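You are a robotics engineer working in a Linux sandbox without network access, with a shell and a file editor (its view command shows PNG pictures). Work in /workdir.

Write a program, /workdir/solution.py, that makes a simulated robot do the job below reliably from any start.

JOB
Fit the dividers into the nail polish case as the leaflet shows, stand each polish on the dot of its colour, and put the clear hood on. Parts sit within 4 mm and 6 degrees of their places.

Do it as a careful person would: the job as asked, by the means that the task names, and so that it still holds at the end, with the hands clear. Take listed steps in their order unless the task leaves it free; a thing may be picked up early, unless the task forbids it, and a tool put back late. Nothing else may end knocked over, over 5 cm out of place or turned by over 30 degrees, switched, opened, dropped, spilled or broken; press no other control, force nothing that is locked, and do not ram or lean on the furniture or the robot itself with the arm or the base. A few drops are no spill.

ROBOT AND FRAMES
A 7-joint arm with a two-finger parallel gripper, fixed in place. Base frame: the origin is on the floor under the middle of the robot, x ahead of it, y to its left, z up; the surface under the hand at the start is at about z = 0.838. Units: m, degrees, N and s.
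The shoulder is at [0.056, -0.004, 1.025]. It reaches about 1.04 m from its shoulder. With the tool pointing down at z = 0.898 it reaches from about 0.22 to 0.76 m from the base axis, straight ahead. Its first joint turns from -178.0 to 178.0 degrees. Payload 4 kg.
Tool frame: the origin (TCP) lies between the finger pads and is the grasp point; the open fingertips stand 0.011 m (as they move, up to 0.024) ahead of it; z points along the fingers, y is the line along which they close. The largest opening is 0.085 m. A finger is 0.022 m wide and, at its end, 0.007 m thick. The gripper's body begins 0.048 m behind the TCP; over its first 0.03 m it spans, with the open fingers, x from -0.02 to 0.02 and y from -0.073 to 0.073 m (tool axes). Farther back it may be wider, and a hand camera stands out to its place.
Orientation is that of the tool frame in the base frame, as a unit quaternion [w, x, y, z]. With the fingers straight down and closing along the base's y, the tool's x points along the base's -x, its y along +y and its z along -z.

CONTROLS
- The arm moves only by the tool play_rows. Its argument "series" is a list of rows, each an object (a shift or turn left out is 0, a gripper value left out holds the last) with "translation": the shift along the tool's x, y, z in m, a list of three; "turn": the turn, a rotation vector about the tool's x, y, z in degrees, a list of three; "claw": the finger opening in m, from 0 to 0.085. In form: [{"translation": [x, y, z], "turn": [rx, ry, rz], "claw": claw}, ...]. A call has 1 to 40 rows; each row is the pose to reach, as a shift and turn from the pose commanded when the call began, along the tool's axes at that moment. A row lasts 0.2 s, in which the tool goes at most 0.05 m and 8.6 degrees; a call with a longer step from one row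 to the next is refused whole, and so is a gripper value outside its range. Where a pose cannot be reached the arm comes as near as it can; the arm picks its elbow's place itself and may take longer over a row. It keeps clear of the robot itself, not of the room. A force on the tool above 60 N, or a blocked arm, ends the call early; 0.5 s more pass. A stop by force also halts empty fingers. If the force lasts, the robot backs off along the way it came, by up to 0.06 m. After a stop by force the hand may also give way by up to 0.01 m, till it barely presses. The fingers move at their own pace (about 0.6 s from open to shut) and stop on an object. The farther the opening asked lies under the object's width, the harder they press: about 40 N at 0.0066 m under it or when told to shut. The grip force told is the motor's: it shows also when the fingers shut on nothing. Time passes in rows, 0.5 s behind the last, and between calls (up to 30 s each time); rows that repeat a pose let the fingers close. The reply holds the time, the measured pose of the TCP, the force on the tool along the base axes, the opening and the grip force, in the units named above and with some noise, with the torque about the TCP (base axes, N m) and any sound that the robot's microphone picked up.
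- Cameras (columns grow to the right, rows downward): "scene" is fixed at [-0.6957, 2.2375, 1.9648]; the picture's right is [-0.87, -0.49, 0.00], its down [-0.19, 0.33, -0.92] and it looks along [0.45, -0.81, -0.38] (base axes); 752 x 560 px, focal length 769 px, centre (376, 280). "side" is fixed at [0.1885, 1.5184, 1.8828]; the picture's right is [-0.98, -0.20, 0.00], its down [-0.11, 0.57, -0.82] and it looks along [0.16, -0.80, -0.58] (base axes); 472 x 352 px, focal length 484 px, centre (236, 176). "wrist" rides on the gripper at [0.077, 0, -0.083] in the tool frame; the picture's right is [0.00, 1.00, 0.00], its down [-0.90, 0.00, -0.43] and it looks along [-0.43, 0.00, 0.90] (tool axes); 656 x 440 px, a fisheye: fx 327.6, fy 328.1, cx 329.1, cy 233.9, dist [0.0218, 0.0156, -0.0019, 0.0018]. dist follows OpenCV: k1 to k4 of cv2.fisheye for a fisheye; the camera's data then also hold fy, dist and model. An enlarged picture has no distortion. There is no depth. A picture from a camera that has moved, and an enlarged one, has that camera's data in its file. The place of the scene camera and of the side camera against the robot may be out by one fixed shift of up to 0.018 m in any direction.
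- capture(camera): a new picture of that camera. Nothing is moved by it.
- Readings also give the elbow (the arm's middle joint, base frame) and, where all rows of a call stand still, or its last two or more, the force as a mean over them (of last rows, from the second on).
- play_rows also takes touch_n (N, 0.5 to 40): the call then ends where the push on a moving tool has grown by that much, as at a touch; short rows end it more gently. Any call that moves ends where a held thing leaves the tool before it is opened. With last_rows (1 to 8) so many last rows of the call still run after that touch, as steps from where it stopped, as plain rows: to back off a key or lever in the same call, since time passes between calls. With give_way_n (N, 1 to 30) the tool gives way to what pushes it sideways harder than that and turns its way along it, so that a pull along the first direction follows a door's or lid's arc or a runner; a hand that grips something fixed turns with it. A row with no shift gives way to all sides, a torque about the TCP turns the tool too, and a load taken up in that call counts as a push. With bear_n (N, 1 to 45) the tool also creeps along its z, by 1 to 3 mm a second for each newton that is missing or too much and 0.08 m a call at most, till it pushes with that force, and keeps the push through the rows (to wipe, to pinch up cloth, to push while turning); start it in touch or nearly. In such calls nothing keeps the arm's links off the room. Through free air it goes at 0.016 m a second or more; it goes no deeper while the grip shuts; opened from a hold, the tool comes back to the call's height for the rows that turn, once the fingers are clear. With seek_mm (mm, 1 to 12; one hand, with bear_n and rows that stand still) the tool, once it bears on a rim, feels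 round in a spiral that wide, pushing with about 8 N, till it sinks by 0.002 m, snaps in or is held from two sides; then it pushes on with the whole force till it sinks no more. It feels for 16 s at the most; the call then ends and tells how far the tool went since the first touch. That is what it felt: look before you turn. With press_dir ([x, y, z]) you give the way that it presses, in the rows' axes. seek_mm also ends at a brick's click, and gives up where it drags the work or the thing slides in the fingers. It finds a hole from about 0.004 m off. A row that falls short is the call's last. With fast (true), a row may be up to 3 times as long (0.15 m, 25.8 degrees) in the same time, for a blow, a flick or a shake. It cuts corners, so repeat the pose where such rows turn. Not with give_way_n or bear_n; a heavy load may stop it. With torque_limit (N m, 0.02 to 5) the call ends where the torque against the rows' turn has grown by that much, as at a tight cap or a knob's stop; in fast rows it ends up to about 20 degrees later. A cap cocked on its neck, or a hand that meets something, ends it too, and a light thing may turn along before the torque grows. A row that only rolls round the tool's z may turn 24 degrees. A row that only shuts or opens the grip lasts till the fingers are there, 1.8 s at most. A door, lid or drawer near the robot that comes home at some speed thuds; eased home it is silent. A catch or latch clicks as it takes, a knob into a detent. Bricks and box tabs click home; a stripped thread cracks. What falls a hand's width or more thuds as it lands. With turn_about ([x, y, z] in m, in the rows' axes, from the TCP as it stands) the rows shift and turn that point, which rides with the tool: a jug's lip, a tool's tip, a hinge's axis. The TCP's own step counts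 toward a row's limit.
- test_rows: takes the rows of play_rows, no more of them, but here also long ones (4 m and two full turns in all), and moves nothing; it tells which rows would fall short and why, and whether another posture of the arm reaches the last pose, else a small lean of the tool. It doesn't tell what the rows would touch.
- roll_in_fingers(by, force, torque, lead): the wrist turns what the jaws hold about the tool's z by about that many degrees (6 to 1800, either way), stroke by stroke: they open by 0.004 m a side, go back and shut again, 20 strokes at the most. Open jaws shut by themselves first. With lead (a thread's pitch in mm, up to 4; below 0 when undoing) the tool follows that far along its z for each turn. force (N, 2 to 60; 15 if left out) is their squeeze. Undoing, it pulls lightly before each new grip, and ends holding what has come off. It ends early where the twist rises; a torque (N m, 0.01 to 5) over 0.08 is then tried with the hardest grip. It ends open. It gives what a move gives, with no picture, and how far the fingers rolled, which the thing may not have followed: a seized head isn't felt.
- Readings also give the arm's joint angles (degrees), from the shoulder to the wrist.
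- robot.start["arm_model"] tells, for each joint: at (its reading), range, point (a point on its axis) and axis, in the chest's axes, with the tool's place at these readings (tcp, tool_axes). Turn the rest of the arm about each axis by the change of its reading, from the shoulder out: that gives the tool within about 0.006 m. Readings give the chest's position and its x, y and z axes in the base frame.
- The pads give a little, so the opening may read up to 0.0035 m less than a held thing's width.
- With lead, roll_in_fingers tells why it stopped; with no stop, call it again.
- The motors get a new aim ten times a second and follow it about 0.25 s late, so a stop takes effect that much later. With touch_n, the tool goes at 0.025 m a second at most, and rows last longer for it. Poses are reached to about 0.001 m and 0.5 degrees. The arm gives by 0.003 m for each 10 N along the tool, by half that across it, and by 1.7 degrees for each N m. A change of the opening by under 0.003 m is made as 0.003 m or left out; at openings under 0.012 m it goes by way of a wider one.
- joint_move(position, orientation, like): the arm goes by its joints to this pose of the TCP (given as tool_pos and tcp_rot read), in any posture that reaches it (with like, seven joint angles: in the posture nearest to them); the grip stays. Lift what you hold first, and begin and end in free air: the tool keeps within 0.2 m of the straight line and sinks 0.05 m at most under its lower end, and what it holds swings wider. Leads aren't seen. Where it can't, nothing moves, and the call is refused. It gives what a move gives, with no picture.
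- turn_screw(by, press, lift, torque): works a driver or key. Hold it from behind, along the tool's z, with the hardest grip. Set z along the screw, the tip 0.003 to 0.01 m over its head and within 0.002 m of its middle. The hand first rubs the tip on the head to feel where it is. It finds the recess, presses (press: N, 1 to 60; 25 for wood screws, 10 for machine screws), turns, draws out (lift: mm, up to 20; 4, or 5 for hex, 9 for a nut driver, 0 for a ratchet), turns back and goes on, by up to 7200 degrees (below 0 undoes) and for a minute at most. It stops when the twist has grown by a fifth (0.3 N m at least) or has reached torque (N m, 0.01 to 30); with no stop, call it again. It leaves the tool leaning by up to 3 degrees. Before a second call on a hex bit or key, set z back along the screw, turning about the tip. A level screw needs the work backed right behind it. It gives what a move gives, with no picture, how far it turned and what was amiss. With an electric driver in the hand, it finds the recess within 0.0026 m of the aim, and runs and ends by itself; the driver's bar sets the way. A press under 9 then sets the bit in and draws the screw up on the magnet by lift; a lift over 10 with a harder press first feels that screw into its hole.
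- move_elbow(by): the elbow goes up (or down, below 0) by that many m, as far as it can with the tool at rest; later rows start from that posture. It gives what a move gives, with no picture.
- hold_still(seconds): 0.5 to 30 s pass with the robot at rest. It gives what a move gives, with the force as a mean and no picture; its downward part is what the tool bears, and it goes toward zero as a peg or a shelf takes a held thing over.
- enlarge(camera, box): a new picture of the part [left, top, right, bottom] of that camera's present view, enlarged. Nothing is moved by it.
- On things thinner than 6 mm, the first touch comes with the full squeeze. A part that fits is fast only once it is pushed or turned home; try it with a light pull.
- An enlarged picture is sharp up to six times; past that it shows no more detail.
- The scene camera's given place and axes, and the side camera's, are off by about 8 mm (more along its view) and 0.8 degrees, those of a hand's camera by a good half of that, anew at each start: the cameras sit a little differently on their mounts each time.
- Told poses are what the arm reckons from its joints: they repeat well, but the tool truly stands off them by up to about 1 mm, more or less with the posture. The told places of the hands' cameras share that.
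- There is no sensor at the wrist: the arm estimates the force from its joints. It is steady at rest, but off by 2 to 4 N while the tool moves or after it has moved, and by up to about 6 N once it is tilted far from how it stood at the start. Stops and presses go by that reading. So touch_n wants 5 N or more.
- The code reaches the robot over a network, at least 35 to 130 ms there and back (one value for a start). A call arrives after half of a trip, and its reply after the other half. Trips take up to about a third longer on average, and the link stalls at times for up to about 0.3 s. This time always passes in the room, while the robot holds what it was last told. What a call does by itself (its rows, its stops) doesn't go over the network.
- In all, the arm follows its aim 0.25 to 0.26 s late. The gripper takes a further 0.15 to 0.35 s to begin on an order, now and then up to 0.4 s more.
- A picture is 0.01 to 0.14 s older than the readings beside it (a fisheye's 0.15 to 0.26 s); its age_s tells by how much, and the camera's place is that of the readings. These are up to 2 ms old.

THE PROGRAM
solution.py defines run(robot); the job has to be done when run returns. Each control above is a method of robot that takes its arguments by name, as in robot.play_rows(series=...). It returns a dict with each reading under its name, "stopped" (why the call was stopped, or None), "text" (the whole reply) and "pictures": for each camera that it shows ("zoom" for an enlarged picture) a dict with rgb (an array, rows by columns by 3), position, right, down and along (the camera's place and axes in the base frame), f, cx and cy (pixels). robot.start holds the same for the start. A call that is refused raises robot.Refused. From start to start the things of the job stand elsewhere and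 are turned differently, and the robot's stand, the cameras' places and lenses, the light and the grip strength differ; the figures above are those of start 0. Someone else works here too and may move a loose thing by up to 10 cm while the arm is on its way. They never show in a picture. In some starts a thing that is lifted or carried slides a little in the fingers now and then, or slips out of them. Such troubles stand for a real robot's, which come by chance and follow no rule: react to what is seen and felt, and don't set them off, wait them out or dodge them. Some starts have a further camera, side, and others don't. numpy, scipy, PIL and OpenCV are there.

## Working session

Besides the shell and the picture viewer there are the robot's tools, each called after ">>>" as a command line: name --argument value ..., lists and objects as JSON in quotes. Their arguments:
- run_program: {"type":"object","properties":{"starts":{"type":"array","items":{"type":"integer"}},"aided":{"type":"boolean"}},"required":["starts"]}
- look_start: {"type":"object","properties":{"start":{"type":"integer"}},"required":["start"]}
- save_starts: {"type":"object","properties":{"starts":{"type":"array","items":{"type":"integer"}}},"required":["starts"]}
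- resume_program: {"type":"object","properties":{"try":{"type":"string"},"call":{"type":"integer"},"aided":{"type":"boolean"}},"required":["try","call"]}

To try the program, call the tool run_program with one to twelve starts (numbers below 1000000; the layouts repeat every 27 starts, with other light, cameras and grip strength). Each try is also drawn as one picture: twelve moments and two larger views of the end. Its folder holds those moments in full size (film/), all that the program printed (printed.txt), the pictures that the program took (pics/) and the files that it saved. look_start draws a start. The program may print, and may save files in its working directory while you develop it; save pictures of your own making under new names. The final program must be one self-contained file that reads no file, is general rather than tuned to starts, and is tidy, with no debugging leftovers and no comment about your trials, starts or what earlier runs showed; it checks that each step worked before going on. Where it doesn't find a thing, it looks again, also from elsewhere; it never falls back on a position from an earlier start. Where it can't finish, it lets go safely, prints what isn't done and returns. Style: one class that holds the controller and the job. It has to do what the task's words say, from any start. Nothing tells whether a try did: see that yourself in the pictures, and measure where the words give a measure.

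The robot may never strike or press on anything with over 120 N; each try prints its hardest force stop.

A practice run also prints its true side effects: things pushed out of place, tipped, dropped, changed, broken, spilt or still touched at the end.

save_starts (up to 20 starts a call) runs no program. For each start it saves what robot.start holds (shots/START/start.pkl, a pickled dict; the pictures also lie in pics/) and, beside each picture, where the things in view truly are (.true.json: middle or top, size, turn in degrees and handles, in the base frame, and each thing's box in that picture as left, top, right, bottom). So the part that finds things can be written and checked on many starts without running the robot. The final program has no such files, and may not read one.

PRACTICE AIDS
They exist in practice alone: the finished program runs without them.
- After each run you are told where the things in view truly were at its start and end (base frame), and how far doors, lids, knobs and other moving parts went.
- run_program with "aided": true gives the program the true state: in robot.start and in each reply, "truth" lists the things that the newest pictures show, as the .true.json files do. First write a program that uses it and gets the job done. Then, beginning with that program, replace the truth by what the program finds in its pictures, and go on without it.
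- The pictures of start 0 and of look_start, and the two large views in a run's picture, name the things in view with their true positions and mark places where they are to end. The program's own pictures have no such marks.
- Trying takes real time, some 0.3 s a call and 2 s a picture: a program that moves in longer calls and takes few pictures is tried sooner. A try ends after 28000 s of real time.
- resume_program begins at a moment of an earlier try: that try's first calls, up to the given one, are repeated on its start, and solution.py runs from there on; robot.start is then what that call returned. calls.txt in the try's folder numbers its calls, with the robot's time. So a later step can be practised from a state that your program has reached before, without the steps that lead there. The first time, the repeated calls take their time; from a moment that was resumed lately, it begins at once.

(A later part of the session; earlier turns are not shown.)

```bash
cd /workdir && cat src/c_find.py src/d_room.py
```

```text
# ------------------------------------------------------------------ finding things

def patch(half, count, middle=(0.0, 0.0)):
    xs, ys = (np.linspace(-h, h, n) + m for h, n, m in zip(half, count, middle))
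    return corners(xs, ys, (0.0,))[:, :2]


def border(half, count=5):
    points = patch(half, (count, count))
    return points[np.any(abs(points) >= np.array(half) - 1e-9, axis=1)]


def outline_of(name):
    if name in DOTS:
        return polish_outline
    if name in LENGTH:
        return lambda eye: divider_outline(eye, name)
    return hood_outline if name == 'hood' else case_outline


def cues_of(name):
    outline = outline_of(name)
    if name in DOTS:
        return [(outline, name, 1.0), (outline, 'edges', 0.6)]
    if name == 'hood':
        return [(outline, 'tint', 1.0), (outline, 'edges', 0.4), (knob_outline, 'edges', 0.6)]
    return [(outline, 'edges', 1.0)] + [(dots_outline, 'light', 1.0)] * (name == 'case')


def nearest_views(views, point, count):
    showing = [view for view in views if sample(view.clear, project(view, point[None]))[0] > 0.99]
    return sorted(showing, key=lambda view: np.linalg.norm(view.place - point))[:count]


def find_case(views, centre, reach, seated=()):
    pattern = [(colour, FLOOR + 0.034 * (colour in seated), PITCH * np.array([DOTS[colour]]), 0.1) for colour in DOTS]
    pattern += [('white', FLOOR + WALL, border(RIM - 0.002), 0.5), ('dark', FLOOR + WALL, border(RIM - 0.002), -0.3),
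                ('dark', FLOOR, border(BASE - 0.003), 0.3), ('dark', FLOOR, patch(PITCH * 1.5, (4, 4)) * 0.9, 0.3)]
    found = []
    for score, x, y, yaw in scan(views, pattern, centre, reach, np.radians(np.arange(0, 360, 3)), 2, 0.003):
        guess = flat_pose(x, y, FLOOR, yaw)
        inside = {name: guess @ seat_of(name) for name in seated if name != 'hood'}
        frame, support = fit([hidden(view, inside) for view in nearest_views(views, guess[:3, 3], 4)], guess,
                             cues_of('case'), [3, 3, 0.01, 0.01, 0.01, 2.5])
        found.append((score * support, frame))
    return sorted(found, key=lambda item: -item[0])


def find_row(views, case):
    """A frame on the middle line of the polishes' board, level with the case, with y away from the robot."""
    pattern = [('wood', BOARD, border((0.135, 0.075), 7), 1.0), ('wood', BOARD, patch((0.1, 0.04), (5, 3)), 1.0),
               ('wood', BOARD, border((0.155, 0.095), 7), -1.0)]
    _, x, y, yaw = scan(views, pattern, case[:3, 3], 0.4, np.radians(np.arange(0, 180, 3)), 1, 0.006)[0]
    row = flat_pose(x, y, COUNTER, yaw + np.pi * (heading(yaw + np.pi / 2) @ (case[:3, 3] - SHOULDER) < 0))
    return shifted(row, row[:3, 0] * (row[:3, 0] @ (case[:3, 3] - row[:3, 3])))


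def find_hood(views, centre, reach):
    top = BOARD + HOOD[2]
    pattern = [('brass', BOARD + KNOB_TOP - 0.006, patch((0.006, 0.006), (3, 3)), 0.6),
               ('brass', BOARD + KNOB_TOP - 0.006, border((0.025, 0.025), 3), -0.6),
               ('tint', top, border(HOOD[:2] - 0.006, 6), 2.0), ('tint', top, border(HOOD[:2] + 0.008, 6), -1.5),
               ('tint', top, patch((0.04, 0.04), (2, 2)), 0.5)]
    found = []
    for _, x, y, yaw in scan(views, pattern, centre, reach, np.radians(np.arange(0, 180, 3)), 3, 0.003):
        near = nearest_views(views, np.array([x, y, top]), 3)
        for turn in (0, np.pi / 2):
            frame, support = fit(near, flat_pose(x, y, COUNTER + 0.004, yaw + turn), cues_of('hood'), [4, 4, 4, 0.3, 0.3, 3])
            found.append((support * ramp(contrast(near, frame, knob_outline, 'brass', 0.002), -0.3, 0.3), frame))
    return sorted(found, key=lambda item: -item[0])


def find_dividers(views, kind, centre, reach, count):
    half = LENGTH[kind] / 2
    pattern = [(kind, BOARD + height, patch((half - 0.004, 0), (12, 1)), 0.5) for height in (0.02, 0.03)]
    pattern += [(kind, BOARD + 0.032, patch((half - 0.004, 0.014), (8, 2)), -0.8),
                (kind, BOARD + 0.03, patch((half + 0.006, 0), (2, 1)), -0.2)]
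    found = []
    for _, x, y, yaw in scan(views, pattern, centre, reach, np.radians(np.arange(0, 180, 2)), count):
        near = nearest_views(views, np.array([x, y, BOARD]), 3)
        ground = BOARD if plan_map(near, 'wood', carry(flat_pose(x, y, 0, yaw), ring(0 * UP, 0.03, 12)[:, :3]), BOARD).mean() > 0.15 else COUNTER
        frame, support = fit(near, flat_pose(x, y, ground, yaw), cues_of(kind), [4, 3, 0.5, 2, 0.1, 2])
        found.append((support * ramp(contrast(near, frame, outline_of(kind), kind, 0.002), -0.1, 0.4), frame))
    return sorted(found, key=lambda item: -item[0])


def lying_polish(middle, angle, ground=COUNTER):
    """The pose of a bottle that lies with its body's middle at this place, its cap toward the angle."""
    return pose(level(middle, ground + 0.0147) - 0.016 * heading(angle), along(heading(angle)))


def settled(frame):
    """A bottle's pose made exact where it nearly stands, or nearly lies, on the counter or a board."""
    middle = frame[:3, 3] + 0.016 * frame[:3, 2]
    for ground in (COUNTER, BOARD):
        if tilt_of(frame) < 6 and abs(frame[2, 3] - ground) < 0.004:
            return flat_pose(*(middle + 0.02 * frame[:3, 2])[:2], ground, 0.0)
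        if abs(tilt_of(frame) - 90) < 7 and abs(middle[2] - 0.0147 - ground) < 0.004:
            return lying_polish(middle, azimuth(frame[:3, 2]), ground)
    return pose(frame[:3, 3], along(frame[:3, 2]))


def doubt_about(name, frame):
    """How far a resting part may be from its known pose, in mm and degrees along and about its own axes."""
    if name not in DOTS:
        return [3, 3, 0.3, 0.1, 0.1, 2] if name == 'hood' else [0.7, 2, 0.05, 1, 0.05, 1.5]
    if tilt_of(frame) < 1:
        return [3, 3, 0.05, 0.01, 0.01, 0.01]
    return [3, 0.3, 4, 0.3, 5, 0.01] if abs(tilt_of(frame) - 90) < 0.1 else [2, 2, 2, 4, 4, 0.01]


def circle(radius, count=8):
    return ring(np.zeros(3), radius, count)[:, :2]


def polish_at(views, colour, spot, ground):
    """The best (score, pose) of a bottle that stands, leans or lies near the spot."""
    standing = [(colour, ground + 0.016, patch((0.008, 0.008), (3, 3)), 1.0), (colour, ground + 0.016, circle(0.026), -1.0),
                (colour, ground + 0.06, circle(0.003, 4), 0.7), (colour, ground + 0.06, circle(0.02), -0.7)]
    lying = [(colour, ground + 0.015, points, weight) for points, weight in (
        (patch((0.011, 0.01), (3, 3)), 1.0), (patch((0.013, 0.003), (4, 2), (0.038, 0)), 0.8),
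        (patch((0.012, 0.022), (3, 2)), -0.7), (patch((0.012, 0.015), (3, 2), (0.04, 0)), -0.7),
        (patch((0.044, 0.005), (2, 3), (0.02, 0)), -0.4))]

    def judged(guess, spread):
        frame, support = fit(views, guess, cues_of(colour), spread)
        return support * contrast(views, frame, polish_outline, colour), frame

    _, x, y, _ = scan(views, standing, spot, 0.03, [0.0], 1)[0]
    found = [judged(flat_pose(x, y, ground, 0.0), [3, 3, 4, 0.01, 0.01, 0.01])]
    _, x, y, yaw = scan(views, lying, spot, 0.03, np.radians(np.arange(0, 360, 10)), 1)[0]
    found.append(judged(lying_polish([x, y], yaw, ground), [3, 4, 3, 0.5, 7, 0.01]))
    leaning = [judged(frame, [3, 3, 3, 10, 10, 0.01]) for _, frame in found]
    return max(found + [(0.8 * score, frame) for score, frame in leaning], key=lambda item: item[0])


def find_polish(views, colour, centre, reach, others, ground=COUNTER + 0.004):
    step = 0.003
    grid = plan_grid(centre[:2] - reach - 0.03, centre[:2] + reach + 0.03, step)
    paint = blur(plan_map(views, colour, grid, ground + 0.016), 0.005 / step)
    wide = cv2.morphologyEx(paint, cv2.MORPH_OPEN, cv2.getStructuringElement(cv2.MORPH_ELLIPSE, (17, 17)))
    blobs = paint - wide
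    for name, frame in others.items():
        half = bounds(name).max(0)[:2] + 0.01 * (name not in DOTS)
        blobs *= np.any(abs(carry(np.linalg.inv(frame), grid + frame[2, 3] * UP)[..., :2]) > half, -1) | (name in DOTS)
    blobs = blur(blobs, 0.005 / step)[10:-10, 10:-10]
    spots = [level(grid[j + 10, i + 10], ground + 0.016) for j, i in peaks(blobs, 12 if colour == 'white' else 4, int(0.04 / step))
             if blobs[j, i] > max(0.25 * blobs.max(), 0.03)]
    found = [polish_at(near, colour, spot, ground) for spot in spots if (near := nearest_views(views, spot, 6))]
    return sorted(found, key=lambda item: -item[0])


def find_held(view, name, frame, width):
    """The pose of a part in the fingers, where it may have slid down or swung, and how well that is borne out."""
    kind, across, clear = kind_of(name), view.tool[:3, 1], view.clear.copy()
    gap = project(view, carry(view.tool, corners((-0.085, 0.03), (-width / 2 - 0.0004, width / 2 + 0.0004), (-0.005, 0.03))))
    cv2.fillConvexPoly(clear, cv2.convexHull(gap.round().astype(np.int32)), 1)
    view, cues = Record(**{**vars(view), 'clear': clear}), cues_of(kind)
    if kind in LENGTH:
        cues = [(outline_of(kind), 'edges', 0.3), (lambda eye: divider_ends(eye, kind), 'edges', 5.0)]
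    elif kind in DOTS:
        cues = [(polish_outline, 'edges', 1.0), (collar_outline, 'edges', 1.0)]
    ahead = unit(np.cross(across, UP))
    pivot = pose(carry(view.tool, (reach_of_tips(width) - 0.01) * UP), np.column_stack([ahead, across, np.cross(ahead, across)]))
    return fit([view], frame, cues, [0.8, 0.3, 4, 0.2, 1.5, 0.3], pivot)


# ------------------------------------------------------------------ free space

def foot_points(view, z):
    """Where each pixel's ray meets the plane at z."""
    rows, columns = view.clear.shape
    x, y = np.meshgrid((np.arange(columns) - view.cx) / view.fx, (np.arange(rows) - view.cy) / view.fy)
    depth = np.ones_like(x)
    if view.dist is not None:
        angle = radius = np.maximum(np.hypot(x, y), 1e-9)
        for _ in range(4):
            angle = radius / np.polyval([*view.dist[::-1], 1.0], angle ** 2)
        depth = radius / np.tan(angle)
    rays = np.stack([x, y, depth], -1) @ view.axes.T
    return view.place[:2] + rays[..., :2] * (z - view.place[2]) / np.minimum(rays[..., 2:], -1e-3)


def counter_grid(row, step):
    return carry(row, plan_grid((-0.66, -0.36), (0.66, 0.3), step)).astype(np.float32) * np.float32([1, 1, 0])


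def grid_index(grid, points):
    steps = (np.array([grid[0, -1], grid[-1, 0]]) - grid[0, 0]) / (np.array(grid.shape[1::-1])[:, None] - 1)
    return (points[..., :2] - grid[0, 0, :2]) @ np.linalg.inv(steps[:, :2])


def grid_lookup(image, grid, points):
    return sample(image, grid_index(grid, points))


def tidied(mask, operation, size):
    return cv2.morphologyEx(mask.astype(np.uint8), operation, np.ones((size, size), np.uint8)) > 0


def mark_ground(views, row):
    """Mark where each view shows the bare counter: there its grain agrees with that in another view."""
    grid = counter_grid(row, 0.0015)
    grains = []
    for view in views:
        pixels = project(view, grid + COUNTER * UP)
        flat = sample(blur(layer(view, 'edges')[..., 0], view.fx / 700), pixels)
        grain = blur(flat, 0.7) - blur(flat, 2.5)
        grain /= np.sqrt(blur(grain * grain, 2.0)) + 0.004
        dx, dy = cv2.Sobel(grain, -1, 1, 0), cv2.Sobel(grain, -1, 0, 1)
        xx, xy, yy = blur(dx * dx, 3.0), blur(dx * dy, 3.0), blur(dy * dy, 3.0)
        grains.append(grain * (np.hypot(xx - yy, 2 * xy) < 0.85 * (xx + yy)) * (sample(view.clear, pixels) > 0.99))
    for view, grain in zip(views, grains):
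        match = np.zeros_like(grain)
        for other, other_grain in zip(views, grains):
            if np.linalg.norm(view.place - other.place) > 0.03:
                match = np.maximum(match, blur(grain * other_grain, 3.0))
        bare = tidied(tidied(match > 0.4, cv2.MORPH_OPEN, 7), cv2.MORPH_CLOSE, 7)
        plain = ramp(hsv_of(view)[1], 0.35, 0.25)
        view.ground, view.token = grid_lookup(bare, grid, foot_points(view, COUNTER)) * plain > 0.5, object()


def kind_of(name):
    return name.split()[0]


def solids(name):
    """A thing as boxes (low, high, 0) and rounded rods (end, end, radius) in its own axes."""
    kind = kind_of(name)
    if kind in DOTS:
        return [(0.011 * UP, 0.021 * UP, 0.0155), (0.035 * UP, 0.066 * UP, 0.0085)]
    if kind in LENGTH:
        half = np.array([LENGTH[kind], PLATE]) / 2
        return [(level(-half, 0.0), level(half, WALL), 0)]
    if kind == 'hood':
        return [(level(-HOOD, 0.0), HOOD, 0), (HOOD[2] * UP, (KNOB_TOP - 0.008) * UP, KNOB + 0.001)]
    inner = RIM - PLATE
    walls = [(-RIM, [-inner[0], RIM[1]]), ([inner[0], -RIM[1]], RIM), (-RIM, [RIM[0], -inner[1]]), ([-RIM[0], inner[1]], RIM)]
    return [(level(-BASE, -0.012), level(BASE, 0.0), 0)] + [(level(a, 0.0), level(b, WALL), 0) for a, b in walls]


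def distance_to(name, frame, points):
    local, gaps = carry(np.linalg.inv(frame), points), []
    for low, high, radius in solids(name):
        beyond = np.maximum(low - local, local - high)
        gaps.append(np.linalg.norm(np.maximum(beyond, 0), axis=-1) + np.minimum(beyond.max(-1), 0) - radius)
    return np.min(gaps, 0)


def bounds(name, margin=0.0):
    parts = solids(name)
    low, high = np.min([a - r for a, _, r in parts], 0), np.max([b + r for _, b, r in parts], 0)
    return corners(*zip(low - margin, high + margin))


def hidden(view, things):
    """The view without the parts of it that these things cover."""
    clear = view.clear.copy()
    for name, frame in things.items():
        for low, high, radius in solids(name):
            pixels = project(view, carry(frame, corners(*zip(low - radius - 0.001, high + radius + 0.001))))
            cv2.fillConvexPoly(clear, cv2.convexHull(np.clip(pixels, -2e4, 2e4).astype(np.int32)), 0)
    return Record(**{**vars(view), 'clear': clear})


def thing_balls(name):
    """A thing as balls (x, y, z, radius) in its own axes."""
    balls = []
    for low, high, radius in solids(name):
        spans = [np.linspace(a, b, 1 + int((b - a) / 0.03) + (b - a > 0.005)) if radius else
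                 np.linspace(a + 0.002, b - 0.002, 1 + int((b - a) / 0.025)) for a, b in zip(low, high)]
        balls += [[*point, radius or 0.002] for point in corners(*spans)]
    return np.array(balls)


def hand_balls(opening):
    """The gripper, its camera and the wrist as balls (x, y, z, radius) in the tool's axes."""
    y, tip = opening / 2, reach_of_tips(opening)
    pivot = np.array([0.007, y + 0.0255, tip - 0.051, 0.008])
    knee = np.array([0.008, 0.0555 + 0.08 * opening, -0.064 - 0.28 * opening, 0.009])
    quarter = [[0.0095, y + 0.0015, tip - 0.0015, 0.0015], [0.0095, y + 0.006, tip - 0.0015, 0.0015],
               *([0.006, y + 0.003 + back / 7, tip - back, 0.005] for back in np.arange(0.006, 0.04, 0.008)),
               [0.005, y + 0.013, tip - 0.043, 0.008], [0.012, y + 0.007, tip - 0.046, 0.008],
               pivot, (pivot + knee) / 2, knee, [0.012, 0.02, -0.072, 0.014]]
    middle = [[0, 0.014, -0.098, 0.03], [0.082, 0.008, -0.094, 0.024], [0.062, 0.024, -0.165, 0.027]]
    single = [[0.05, 0, -0.112, 0.02], [-0.043, 0, -0.107, 0.023],
              *([0, 0, -back, 0.045] for back in (0.135, 0.17, 0.21, 0.26, 0.31))]
    return np.vstack([np.array(quarter) * [i, j, 1, 1] for i in (-1, 1) for j in (-1, 1)]
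                     + [np.array(middle) * [1, j, 1, 1] for j in (-1, 1)] + [single])


def new_room(row):
    """An unexplored map of the space over the counter. Its near side and its top count as free."""
    step = 0.006
    grid = counter_grid(row, step)
    heights = COUNTER + step * np.arange(2, 54)
    back = (grid - row[:3, 3]) @ row[:3, 1]
    near = (back < -0.19) | (np.linalg.norm(grid[..., :2] - SHOULDER[:2], axis=-1) < 0.36)
    return Record(step=step, grid=grid, heights=heights, free=near | (back < 0.17) & (heights[:, None, None] > 1.125),
                  wall=back > 0.17, counter=np.zeros(near.shape, bool), board=np.zeros(near.shape, bool), gaps=None)


def carve(room, views, things):
    """Free the space through which the views see the counter, a board or a thing of the job."""
    grid = room.grid
    boards = plan_map(views, 'wood', grid, BOARD) > 0.35
    for name, frame in things.items():
        if abs(frame[2, 3] - BOARD) < 0.002 and tilt_of(frame) < 5:
            boards |= distance_to(name, frame, grid + (BOARD + 0.015) * UP) < 0.008
    room.board |= tidied(tidied(tidied(boards, cv2.MORPH_OPEN, 3), cv2.MORPH_CLOSE, 9), cv2.MORPH_OPEN, 9)
    for view in views:
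        room.counter |= sample(layer(view, 'ground'), project(view, grid + COUNTER * UP)) > 0.5
        lowest = np.where(layer(view, 'ground') > 0.5, COUNTER, 9).astype(np.float32)
        lowest[(layer(view, 'wood') > 0.25) & (grid_lookup(room.board, grid, foot_points(view, BOARD)) > 0.5)] = COUNTER
        for name, frame in things.items():
            box = carry(frame, bounds(name))
            inside = np.zeros(lowest.shape, np.uint8)
            cv2.fillConvexPoly(inside, cv2.convexHull(np.clip(project(view, box), -2e4, 2e4).astype(np.int32)), 1)
            inside = (inside > 0) & (layer(view, name) > 0.5 if name in DOTS else True)
            lowest[inside] = np.minimum(lowest[inside], box[:, 2].max())
        lowest[view.clear < 0.5] = 9
        lowest = cv2.morphologyEx(lowest, cv2.MORPH_OPEN, np.ones((5, 5), np.uint8))
        for k, z in enumerate(room.heights):
            room.free[k] |= sample(9 - lowest, project(view, grid + z * UP)) > 9 - z
    room.free[room.heights < 0.96] |= room.board
    for name, frame in things.items():
        spot = np.linalg.norm(grid[..., :2] - frame[:2, 3], axis=-1) < 0.14
        points = grid[spot] + room.heights[:, None, None] * UP
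        local, box = carry(np.linalg.inv(frame), points), bounds(name, 0.02)
        room.free[:, spot] |= (distance_to(name, frame, points) < 0.014 if name in DOTS
                               else np.all((local > box[0]) & (local < box[-1] + UP), -1))
    solid = np.array([tidied(~free, cv2.MORPH_OPEN, 3 if z > COUNTER + 0.04 else 1) for z, free in zip(room.heights, room.free)])
    for k in np.nonzero(room.heights > 1.03)[0]:
        solid[k] &= tidied(solid[k - 1], cv2.MORPH_DILATE, 1 + 2 * (k % 2)) | room.wall
    labels, _ = ndimage.label(solid)
    solid &= (np.bincount(labels.ravel()) > 60)[labels]
    room.gaps = room.step * (ndimage.distance_transform_edt(~solid) - ndimage.distance_transform_edt(solid)).astype(np.float32)


def room_at(room, things, tools, balls):
    """For each pose, the room that its balls have. Surfaces that are known well count as farther off than they are."""
    points = np.swapaxes(tools[:, :3, :3] @ balls[:, :3].T + tools[:, :3, 3:], 1, 2)
    radii = np.broadcast_to(balls[:, 3], points.shape[:2])
    gap = 5 * (points[..., 2] - radii - COUNTER)
    if room is not None:
        index = [(points[..., 2] - room.heights[0]) / room.step, *np.moveaxis(grid_index(room.grid, points), -1, 0)[::-1]]
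        gap = np.minimum(gap - 5 * (BOARD - COUNTER) * (grid_lookup(room.board, room.grid, points) > 0.3),
                         ndimage.map_coordinates(room.gaps, index, order=1, mode='nearest') - radii)
    for name, frame in things.items():
        close = np.linalg.norm(points - frame[:3, 3], axis=-1) < (0.14 if name in DOTS else 0.2)
        gap[close] = np.minimum(gap[close], 1.7 * (distance_to(name, frame, points[close]) - radii[close]))
    return gap.min(1)


def free_spots(room, things, frame, name, count):
    """Shifts that bring a thing to the barest stretches of the counter within easy reach, the nearer the better."""
    bare = tidied(room.counter, cv2.MORPH_CLOSE, 7) & ~room.board & np.all(room.gaps[:12] > 0, 0)
    for other, place in things.items():
        hull = grid_index(room.grid, carry(place, bounds(other)))
        bare = cv2.fillConvexPoly(bare.astype(np.uint8), cv2.convexHull(hull.round().astype(np.int32)), 0) > 0
    margins = ndimage.distance_transform_edt(np.pad(bare, 1))[1:-1, 1:-1] * room.step
    spots = room.grid[::2, ::2]
    foot = carry(frame, corners(*np.linspace(bounds(name)[0], bounds(name)[-1], 4).T)) - frame[:3, 3]
    margin = grid_lookup(margins, room.grid, spots[:, :, None] + foot).min(-1)
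    merit = (np.minimum(margin, 0.07) - 0.3 * np.maximum(abs(np.linalg.norm((spots - SHOULDER)[..., :2], axis=-1) - 0.47) - 0.08, 0)
             - 0.05 * np.linalg.norm((spots - frame[:3, 3])[..., :2], axis=-1))
    merit[margin < 0.015] = -1
    return [level(spots[j, i] - frame[:3, 3], 0.0) for j, i in peaks(merit, count, 7) if merit[j, i] > -1]
```

```bash
cd /workdir && cat src/e_arm.py src/e_plan.py
```

```text
# ------------------------------------------------------------------ the arm

SHOULDER = np.array([0.06, 0.0, 1.025])
UPPER_ARM, FOREARM, HAND = 0.421, 0.3145, 0.3095


def joints_for(tools):
    """The joint angles, in degrees, that reach a pose, or each of several, with the elbow up."""
    x, y, z = (tools[..., :3, 3] - HAND * tools[..., :3, 2] - SHOULDER).T
    bend = np.arccos(np.clip((x * x + y * y + z * z - UPPER_ARM ** 2 - FOREARM ** 2) / (2 * UPPER_ARM * FOREARM), -1, 1))
    lift = np.arctan2(np.hypot(x, y), z) - np.arctan2(FOREARM * np.sin(bend), UPPER_ARM + FOREARM * np.cos(bend))
    forearm = Rotation.from_euler('ZY', np.stack([np.arctan2(y, x), lift + bend], -1))
    rest = forearm.inv().as_matrix() @ tools[..., :3, :3]
    return np.degrees([np.arctan2(y, x), lift, 0 * x, bend, -np.arctan2(rest[..., 1, 2], rest[..., 0, 2]),
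                       np.arccos(np.clip(rest[..., 2, 2], -1, 1)), -np.arctan2(-rest[..., 2, 1], rest[..., 2, 0])])


def slack(tools):
    """How many degrees the nearest joint keeps from an awkward angle; below 0 the pose is out of reach."""
    first, _, _, elbow, roll, wrist, twist = joints_for(tools)
    return np.min([150 - abs(first), elbow - 16, 140 - elbow, 120 - abs(roll), wrist - 14, 113 - wrist, 160 - abs(twist)], 0)


def straight(start, end, step=0.04, turn=7.0):
    change = turn_of(start[:3, :3].T @ end[:3, :3])
    shift = end[:3, 3] - start[:3, 3]
    count = int(max(np.linalg.norm(shift) / step, np.degrees(np.linalg.norm(change)) / turn)) + 1
    return [pose(start[:3, 3] + part * shift, start[:3, :3] @ spin(part * change))
            for part in np.arange(1, count + 1) / count]


def swung(start, end, step=0.04):
    """Poses round the arm's base from start to end, on which the last joint never has to wrap."""
    def terms(tool):
        offset = tool[:3, 3] - SHOULDER
        return np.array([azimuth(offset), np.hypot(*offset[:2]), offset[2], joints_for(tool)[6],
                         *(tool[:3, 2] @ spin(azimuth(offset) * UP))])

    first, last = terms(start), terms(end)
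    marks = [start]
    for part in np.arange(1, 60) / 60:
        angle, radius, height, twist, *way = first + part * (last - first)
        tool = pose(SHOULDER + radius * heading(angle) + height * UP, spin(angle * UP) @ along(unit(np.array(way))))
        marks.append(nudged(tool, [0, 0, 0, 0, 0, np.radians(joints_for(tool)[6] - twist)]))
    marks.append(end)
    effort = np.cumsum([max(np.linalg.norm(b[:3, 3] - a[:3, 3]) / step,
                            np.degrees(np.linalg.norm(turn_of(a[:3, :3].T @ b[:3, :3]))) / 7.0)
                        for a, b in zip(marks, marks[1:])])
    count = int(effort[-1]) + 1
    poses = []
    for at in np.interp(np.arange(1, count + 1) / count * effort[-1], [0, *effort], np.arange(61))[:-1]:
        a, b = marks[int(at)], marks[int(at) + 1]
        poses.append(pose(a[:3, 3] + at % 1 * (b[:3, 3] - a[:3, 3]),
                          a[:3, :3] @ spin(at % 1 * turn_of(a[:3, :3].T @ b[:3, :3]))))
    return poses + [end]


def eye_pose(place, yaw, lean):
    """The tool's pose that puts the camera at a place; yaw counts from the arm's own direction."""
    axes = hand_axes(azimuth(place - SHOULDER) + np.radians(yaw), np.radians(lean))
    return pose(place - axes @ CAMERA, axes)


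# ------------------------------------------------------------------ planning

SPARE = 0.014


def seat_of(name):
    """Where a part belongs, in the case's axes."""
    kind, side = kind_of(name), 1 if name.endswith('1') else -1
    if kind in DOTS:
        return flat_pose(*PITCH * DOTS[kind], 0.0, 0.0)
    if kind == 'grey':
        return flat_pose(0.0, side * SLOT['brown'], 0.0, 0.0)
    return flat_pose(side * SLOT['grey'], 0.0, 0.0, np.pi / 2) if kind == 'brown' else np.eye(4)


def rise_of(name):
    """How high over a place a part is brought before it is lowered."""
    return 0.075 if kind_of(name) in LENGTH else 0.09


def turns_of(name):
    """The turns about its own z that leave a part the same."""
    count = 24 if name in DOTS else 2
    return np.array([flat_pose(0, 0, 0, 2 * np.pi * k / count) for k in range(count)])


def grasps_of(name, frame):
    """Ways to hold a part: the tool's pose in the part's axes, the width there, and a cost."""
    if name == 'hood':
        holds = [(KNOB_TOP - 0.009, 2 * KNOB, 0.010, yaw, lean, 0.0) for yaw in range(0, 180, 15) for lean in range(-40, 41, 10)]
    elif name not in DOTS:
        holds = [(WALL - 0.008, PLATE, inset, 0, lean, -60 * inset) for lean in range(-30, 31, 5) for inset in (0.014, 0.009)]
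    else:
        widest = 45 if tilt_of(frame) < 10 else 90
        holds = [(height, width, inset, 0, lean, cost - 60 * inset) for lean in range(-widest, widest + 1, 5)
                 for height, width, cost in ((0.058, 0.016, 0.0), (0.016, 0.0296, 0.3)) for inset in (0.010, 0.007, 0.004)]
    grasps = []
    for height, width, inset, yaw, lean, cost in holds:
        axes = hand_axes(np.radians(yaw), np.radians(lean))
        grasps.append(Record(tool=pose(height * UP - (reach_of_tips(width) - inset) * axes[:, 2], axes), width=width, cost=cost))
    return grasps


def ease_of(room, things, name, frame, tools, width):
    """How easily the open hand comes straight down to each pose on a part: 1 is with comfort, under 0.5 not at all."""
    balls = hand_balls(width + SPARE) + [0, 0, reach_of_tips(width) - reach_of_tips(width + SPARE), 0]
    others = {other: place for other, place in things.items() if other != name}
    ease = np.full(len(tools), 3.0)
    for part in (0.0, 1.0, 0.5, 0.25, 0.75, 0.12):
        alive = ease > 0.3
        if alive.any():
            raised = flat_pose(0, 0, part * rise_of(name), 0) @ tools[alive]
            ease[alive] = np.min([ease[alive], slack(raised) / 6, room_at(room, others, raised, balls) / 0.01,
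                                  3.0 * (room_at(None, {name: frame}, raised, balls) > 0.007)], 0)
    return ease


def best_turns(room, things, name, frame, grasps):
    """For each grasp of a part at this pose: the best merit, its ease, and the turn of the part that gives it."""
    turns, found = turns_of(name), []
    for grasp in grasps:
        tools = frame @ turns @ grasp.tool
        ease = ease_of(room, things, name, frame, tools, grasp.width)
        awkward = (np.degrees(np.arccos(np.clip(-tools[:, 2, 2], -1, 1))) / 35) ** 1.5 + (joints_for(tools)[6] / 130) ** 2
        merit = 10 * np.minimum(ease, 1) + np.minimum(ease, 2) - awkward
        k = np.argmax(merit)
        found.append(Record(grasp=grasp, merit=merit[k], ease=ease[k], turn=turns[k]))
    return [option for option in found if option.ease > 0.5]


def plan_move(room, things, name, goals):
    """The best way to take a part to one of the goals, given as (pose, cost), or None."""
    picks = {id(pick.grasp): pick for pick in best_turns(room, things, name, things[name], grasps_of(name, things[name]))}
    plans = []
    for goal, cost in goals:
        for put in best_turns(room, things, name, goal, [pick.grasp for pick in picks.values()]):
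            pick = picks[id(put.grasp)]
            plans.append(Record(name=name, grasp=put.grasp, pick=pick.turn, put=put.turn, goal=goal, ease=min(pick.ease, put.ease),
                                merit=pick.merit + put.merit - cost - put.grasp.cost))
    return max(plans, key=lambda plan: plan.merit, default=None)


def resting_places(room, things, name):
    """Goals on the bare counter: upright, or for a lying bottle also lying another way."""
    frame, others = things[name], {other: place for other, place in things.items() if other != name}
    upright = flat_pose(*frame[:2, 3], COUNTER, azimuth(frame[:3, 0]))
    goals = [(shifted(upright, shift), 1.5 + 3 * np.linalg.norm(shift)) for shift in free_spots(room, others, upright, name, 4)]
    if tilt_of(frame) > 45:
        for turn in (-np.pi / 2, np.pi / 2):
            lying = lying_polish(frame[:3, 3], azimuth(frame[:3, 3] - SHOULDER) + turn)
            goals += [(shifted(lying, shift), 8.0) for shift in free_spots(room, others, lying, name, 1)]
    return goals


def plan_route(room, things, start, end, balls):
    """The lowest way from start to end on which the balls keep clear of everything, and its ease."""
    def drawn_in(tool, z, radius):
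        offset = level(tool[:3, 3] - SHOULDER, 0.0)
        return pose(level(SHOULDER + unit(offset) * min(np.linalg.norm(offset), radius), z), tool[:3, :3])

    def upright(tool):
        turn = np.arccos(np.clip(-tool[2, 2], -1, 1)) * unit(np.cross(tool[:3, 2], -UP))
        return pose(tool[:3, 3], spin(turn) @ tool[:3, :3])

    ends = np.array([start, end])
    room_at_ends, leeway = room_at(room, things, ends, balls) - 0.002, min(slack(ends).min() - 3, 3)
    routes = []
    for lift, radius, levelled in product((0.0, 0.03, 0.06, 0.11, 0.18), (1.0, 0.58, 0.48), (False, True)):
        heights = np.maximum(ends[:, 2, 3], min(ends[:, 2, 3].min() + lift, 1.18))
        first, last = (drawn_in(tool, z, radius) for tool, z in zip(ends, heights))
        stops = [first, upright(first), upright(last), last] if levelled else [first, last]
        path = straight(start, first) + [tool for a, b in zip(stops, stops[1:]) for tool in [a] + swung(a, b)]
        path += [last] + straight(last, end)
        dense = np.array([tool for a, b in zip([start] + path, path) for tool in straight(a, b, 0.012, 3.0)])
        wanted = np.minimum(0.035, np.min(room_at_ends + 0.25 * np.linalg.norm(dense[:, None, :3, 3] - ends[:, :3, 3], axis=-1), 1))
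        ease = 1 + min(np.min((room_at(room, things, dense, balls) - wanted) / np.maximum(wanted, 0.01)),
                       (slack(dense).min() - leeway) / 8)
        routes.append((min(ease, 1) - 0.01 * len(routes), path))
        if ease >= 0.95:
            break
    return max(routes, key=lambda route: route[0])
```

```bash
cd /workdir && sed -n 1,250p src/f_robot.py
```

```text
# ------------------------------------------------------------------ the controller and the job

STEPS = ['grey 1', 'grey 2', 'brown 1', 'brown 2', *DOTS, 'hood']
EYE_HEIGHT = 1.27
# Where the camera goes for a survey: along the row, and away from the robot.
SURVEY = [[(x, -0.13) for x in np.linspace(-0.42, 0.42, 7)], [(x, 0.07) for x in np.linspace(0.42, -0.42, 7)]]
# Views of the case that tell the camera's error: the hand's yaw and lean, the distance, the place in the picture.
CHECKS = [(0, 20, 0.44, 15, -28), (0, 20, 0.44, 15, 28), (-90, 0, 0.25, 12, 18), (-90, 10, 0.28, 18, -8),
          (0, 15, 0.28, 18, -22), (0, 15, 0.26, 14, 22), (90, 10, 0.28, 18, 8), (90, 0, 0.25, 12, -18)]
# Shifts in mm along a part's axes, and turns in degrees, that are tried when a part doesn't go in.
FEELERS = [(0, 0, 0), (-1.2, 0, 0), (1.2, 0, 0), (0, 1.4, 0), (0, -1.4, 0), (0, 0, 1.2), (0, 0, -1.2), (-2.4, 0, 0), (2.4, 0, 0)]


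class Fitter:
    """Drives the robot through the job. A step that fails raises RuntimeError."""

    def __init__(self, robot):
        self.robot = robot
        self.lens = robot.start['pictures']['wrist']
        self.mount, self.balance = np.zeros(6), np.full(3, 1 / 170)
        self.things, self.seated, self.held = {}, {}, None
        self.row = self.room = None
        self.take(robot.start)
        self.aimed = self.tool

    # -------------------------------------------------------------- moving

    def take(self, reply):
        w, x, y, z = reply['tcp_rot']
        self.tool = pose(reply['tool_pos'], Rotation.from_quat([x, y, z, w]).as_matrix())
        self.opening, self.joints = reply['grip_width'], np.array(reply['joint angles'])
        self.last = reply  #D
        return reply.get('stopped')

    def play(self, poses, claw=None, **options):
        """Go through the poses; gives why the arm stopped early, if it did."""
        while poses:
            rows = []
            for target in poses[:40]:
                change = np.linalg.inv(self.aimed) @ target
                turn = np.degrees(turn_of(change[:3, :3]))
                rows.append({'translation': change[:3, 3].tolist(), 'turn': turn.tolist()})
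                if claw is not None:
                    rows[-1]['claw'] = float(claw)
                if np.linalg.norm(turn) > 150:
                    break
            stop = self.take(self.robot.play_rows(series=rows, **options))
            if self.held and self.opening < self.held.width - 0.0035:
                name, self.held, self.aimed = self.held.name, None, self.tool
                note('LOST', name, self.tool, stop)  #D
                raise RuntimeError(f'the {name} part slipped out of the fingers')
            miss = change_between(target, self.tool)
            near = np.linalg.norm(miss[:3]) < 0.006 and np.linalg.norm(miss[3:]) < np.radians(3)
            self.aimed = nudged(target, 0.25 * miss) if near and not stop else self.tool
            note('   play', len(rows), (target[:3, 3] * 1e3).round(1), 'err', ((self.tool[:3, 3] - target[:3, 3]) * 1e3).round(1), np.degrees(np.linalg.norm(miss[3:])).round(1), 'F', self.last['contact_force'], 'w', self.opening, self.last['grip_force'], 'q', self.joints.round().astype(int), stop or '', self.last.get('sound', ''))  #D
            if stop or not near:
                return stop or 'the arm fell short'
            poses = poses[len(rows):]
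        return None

    def move(self, poses, claw=None, **options):
        stop = self.play(poses + poses[-1:], claw, **options)
        if stop:
            raise RuntimeError(stop)

    def glide(self, target, step=0.02, claw=None, **options):
        self.move(straight(self.aimed, target, step), claw, **options)

    def set_fingers(self, opening):
        self.play([self.aimed] * 3, max(opening, 0.0))

    def travel(self, target, claw=None):
        balls = hand_balls(max(self.opening, claw or 0.0))
        if self.held:
            carried = thing_balls(self.held.name)
            balls = np.vstack([balls, np.column_stack([carry(self.held.frame, carried[:, :3]), carried[:, 3]])])
        if np.linalg.norm(change_between(self.aimed, target) * [1, 1, 1, 0.15, 0.15, 0.15]) < 0.015:
            return self.glide(target, 0.01, claw)
        ease, path = plan_route(self.room, self.things, self.aimed, target, balls)
        note('  route', ease, len(path))  #D
        if ease < 0.1:
            raise RuntimeError('there is no clear way')
        self.move(path, claw)

    def straighten(self):
        """In free air, bring the elbow back over the wrist, where the plans expect it."""
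        if abs(self.joints[2]) > 35:
            x, y, z, w = Rotation.from_matrix(self.tool[:3, :3]).as_quat()
            try:
                self.take(self.robot.joint_move(position=self.tool[:3, 3].tolist(), orientation=[w, x, y, z],
                                                like=joints_for(self.tool).tolist()))
            except self.robot.Refused:
                self.take(self.robot.move_elbow(by=0.3))
                note('   refused')  #D
            note('   straighten', self.joints.round())  #D
            self.aimed = self.tool

    def rise_over(self, place):
        """Bring the camera to a place high over the counter, if the arm reaches it."""
        tools = [tool for tool in (eye_pose(level(place, EYE_HEIGHT), 0, lean) for lean in range(20, 55, 5)) if slack(tool) > 8]
        if not tools:
            return False
        try:
            self.travel(tools[0], None if self.held else OPEN)
        except RuntimeError as trouble:
            note('rise_over', trouble)  #D
            if 'body' not in str(trouble) and 'clear way' not in str(trouble):
                raise
            return False
        self.straighten()
        return True

    # -------------------------------------------------------------- seeing

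    def look(self):
        return read_view(self.robot.capture(camera='wrist')['pictures']['wrist'], self.mount, self.balance, self.opening)

    def zoom(self, points):
        eye, lens = nudged(self.tool @ pose(CAMERA, CAMERA_AXES), self.mount), self.lens
        pixels = project(Record(place=eye[:3, 3], axes=eye[:3, :3], fx=lens['f'], fy=lens['fy'], cx=lens['cx'],
                                cy=lens['cy'], dist=np.array(lens['dist'])), points)
        size = np.array(lens['rgb'].shape[1::-1])
        low = np.clip(pixels.min(0) - 6, 0, size - 60)
        high = np.clip(pixels.max(0) + 6, low + 60, size)
        reply = self.robot.enlarge(camera='wrist', box=[int(v) for v in (*low, *high)])
        return read_view(reply['pictures']['zoom'], self.mount, self.balance, self.opening)

    def look_for_case(self, place, reach):
        """Look down from a place, set the colours by the pale counter, and give the best (score, pose) of the case."""
        if not self.rise_over(place):
            return 0.0, None, None
        view = self.look()
        colours = view.rgb.reshape(-1, 3)
        view.balance = self.balance = np.float32(1 / np.median(colours[colours.min(1) > 90], 0))
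        return *find_case([view], place + 0.1 * unit(place - SHOULDER), reach)[0], view

    def find_work(self):
        """Find the case, and learn from it how the camera sits on the hand."""
        angles = np.linspace(0, -azimuth(self.tool[:3, 3]), 20)
        self.move([flat_pose(0, 0, 0, angle) @ self.aimed for angle in angles], OPEN)
        self.glide(pose(level(self.tool[:3, 3], EYE_HEIGHT - 0.09), self.tool[:3, :3]), 0.04)
        self.glide(nudged(self.aimed, [0, 0, 0, 0, 0, np.radians(self.joints[6])]))
        for angle in np.radians([0, 45, -45, 90, -90]):
            score, case, _ = self.look_for_case(SHOULDER + 0.42 * heading(angle), 0.35)
            note('case', np.degrees(angle), score, case)  #D
            if score > 0.5:
                break
        else:
            raise RuntimeError('the case is not in sight')
        score, case, overview = self.look_for_case(case[:3, 3] - 0.1 * unit(level(case[:3, 3] - SHOULDER, 0)), 0.15)
        if score < 0.5:
            raise RuntimeError('the case is not where it was seen')
        views = []
        for yaw, lean, distance, up, side in CHECKS:
            axes = hand_axes(azimuth(case[:3, 3] - SHOULDER) + np.radians(yaw), np.radians(lean))
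            ray = axes @ Rotation.from_euler('yx', [up, side], degrees=True).apply(CAMERA_AXES[:, 2])
            tool = pose(case[:3, 3] - distance * ray - axes @ CAMERA, axes)
            if slack(tool) > 3:
                self.move(swung(self.aimed, tool))
                views.append(self.zoom(carry(case, bounds('case'))))
        self.glide(shifted(self.aimed, 0.14 * UP), 0.04)
        found = calibrate(views, case, self.mount)
        if found is None:
            raise RuntimeError('the views of the case disagree')
        self.mount, self.things['case'] = found
        aim(overview, self.mount)
        self.row = find_row([overview], found[1])
        note('mount', (self.mount[:3] * 1e3).round(2), np.degrees(self.mount[3:]).round(2), found[1], 'row', self.row)  #D

    def inspect(self, spot):
        """Enlarged views of a spot from several sides."""
        x, y, _ = carry(np.linalg.inv(self.row), spot)
        eyes = np.clip([[x - 0.09, y - 0.1, 0], [x + 0.09, y - 0.1, 0], [x, y + 0.03, 0]], [-0.5, -0.22, 0], [0.5, 0.07, 0])
        return [self.zoom(spot + corners((-0.06, 0.06), (-0.06, 0.06), (0, 0.04))) for eye in carry(self.row, eyes) if self.rise_over(eye)]

    def find_bottle(self, views, colour):
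        for score, frame in find_polish(views, colour, self.row[:3, 3], 0.6, self.things)[:8]:
            note('candidate', colour, score, frame)  #D
            if score < 0.3 or colour == 'white':
                spot = frame[:3, 3] + 0.02 * frame[:3, 2]
                close = self.inspect(spot)
                score, frame = polish_at(close, colour, spot, COUNTER + 0.004) if close else (0.0, None)
                note('  inspected', score, frame)  #D
            if score > 0.2:
                self.things[colour] = settled(frame)
                return

    def find_spare_dividers(self, views, kind):
        missing = [name for name in (f'{kind} 1', f'{kind} 2') if name not in self.things]
        if missing:
            centre = carry(self.row, np.array([0.22, 0.0, 0.0]))
            found = [(score, frame) for score, frame in find_dividers(views, kind, centre, 0.25, 8)
                     if all(distance_to(name, place, frame[:3, 3] + 0.02 * UP) > 0.01 for name, place in self.things.items())]
            note(kind, [round(float(score), 2) for score, _ in found])  #D
            frames = [frame for score, frame in found[:len(missing)] if score > 0.3]
            self.things.update(zip(missing, sorted(frames, key=lambda frame: np.linalg.norm(frame[:3, 3] - self.row[:3, 3]))))

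    def survey(self):
        """Look over the counter: where each part is, and which space is free."""
        views = []
        for eyes in SURVEY:
            views += [self.look() for x, y in eyes if self.rise_over(carry(self.row, np.array([x, y, 0.0])))]
            if self.room is None:
                self.row = find_row(views, self.things['case'])
        mark_ground(views, self.row)
        if self.room is not None:
            self.search_case()
            self.review()
        self.things = {name: frame for name, frame in self.things.items() if name == 'case' or name in self.seated}
        if 'hood' not in self.seated:
            score, hood = find_hood(views, self.row[:3, 3], 0.55)[0]
            note('hood', score, hood)  #D
            if score > 0.3:
                self.things['hood'] = hood
        for kind in LENGTH:
            self.find_spare_dividers(views, kind)
        for colour in DOTS:
            if colour not in self.things:
                self.find_bottle(views, colour)
        self.room = self.room or new_room(self.row)
        carve(self.room, views, self.things)
        dump('room.pk', (self.room, self.things, self.row, self.mount, self.balance, Rec.n))  #D

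    def measure(self, views, name):
        """The pose of a resting part, if the views show it about where it should be."""
        kind, frame = kind_of(name), self.things[name]
        fitted, support = fit(views, frame, cues_of(kind), doubt_about(name, frame))
        colour = contrast(views, fitted, polish_outline, name) if name in DOTS else 1.0
        note('again', name, support, colour, change_text(frame, fitted), fitted)  #D
        return fitted if support > (0.55 if kind in LENGTH else 0.35) and colour > 0.22 else None

    def find_again(self, name):
        """Measure a resting part from where the hand is now."""
        fitted = self.measure([self.zoom(carry(self.things[name], bounds(name, 0.012)))], name)
        if fitted is None:
            raise RuntimeError(f'the {name} part is not where it should be')
        self.things[name] = fitted
        return fitted

    def set_case(self, frame):
        self.things['case'] = frame
        self.things.update({name: frame @ seat for name, seat in self.seated.items()})

    def uncovered(self, view):
        return hidden(view, {self.held.name: self.tool @ self.held.frame}) if self.held and self.held.name != 'hood' else view

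    def find_case_again(self, least=0.35):
        """The case as it is seen from where the hand is now, if it is still about where it was."""
```

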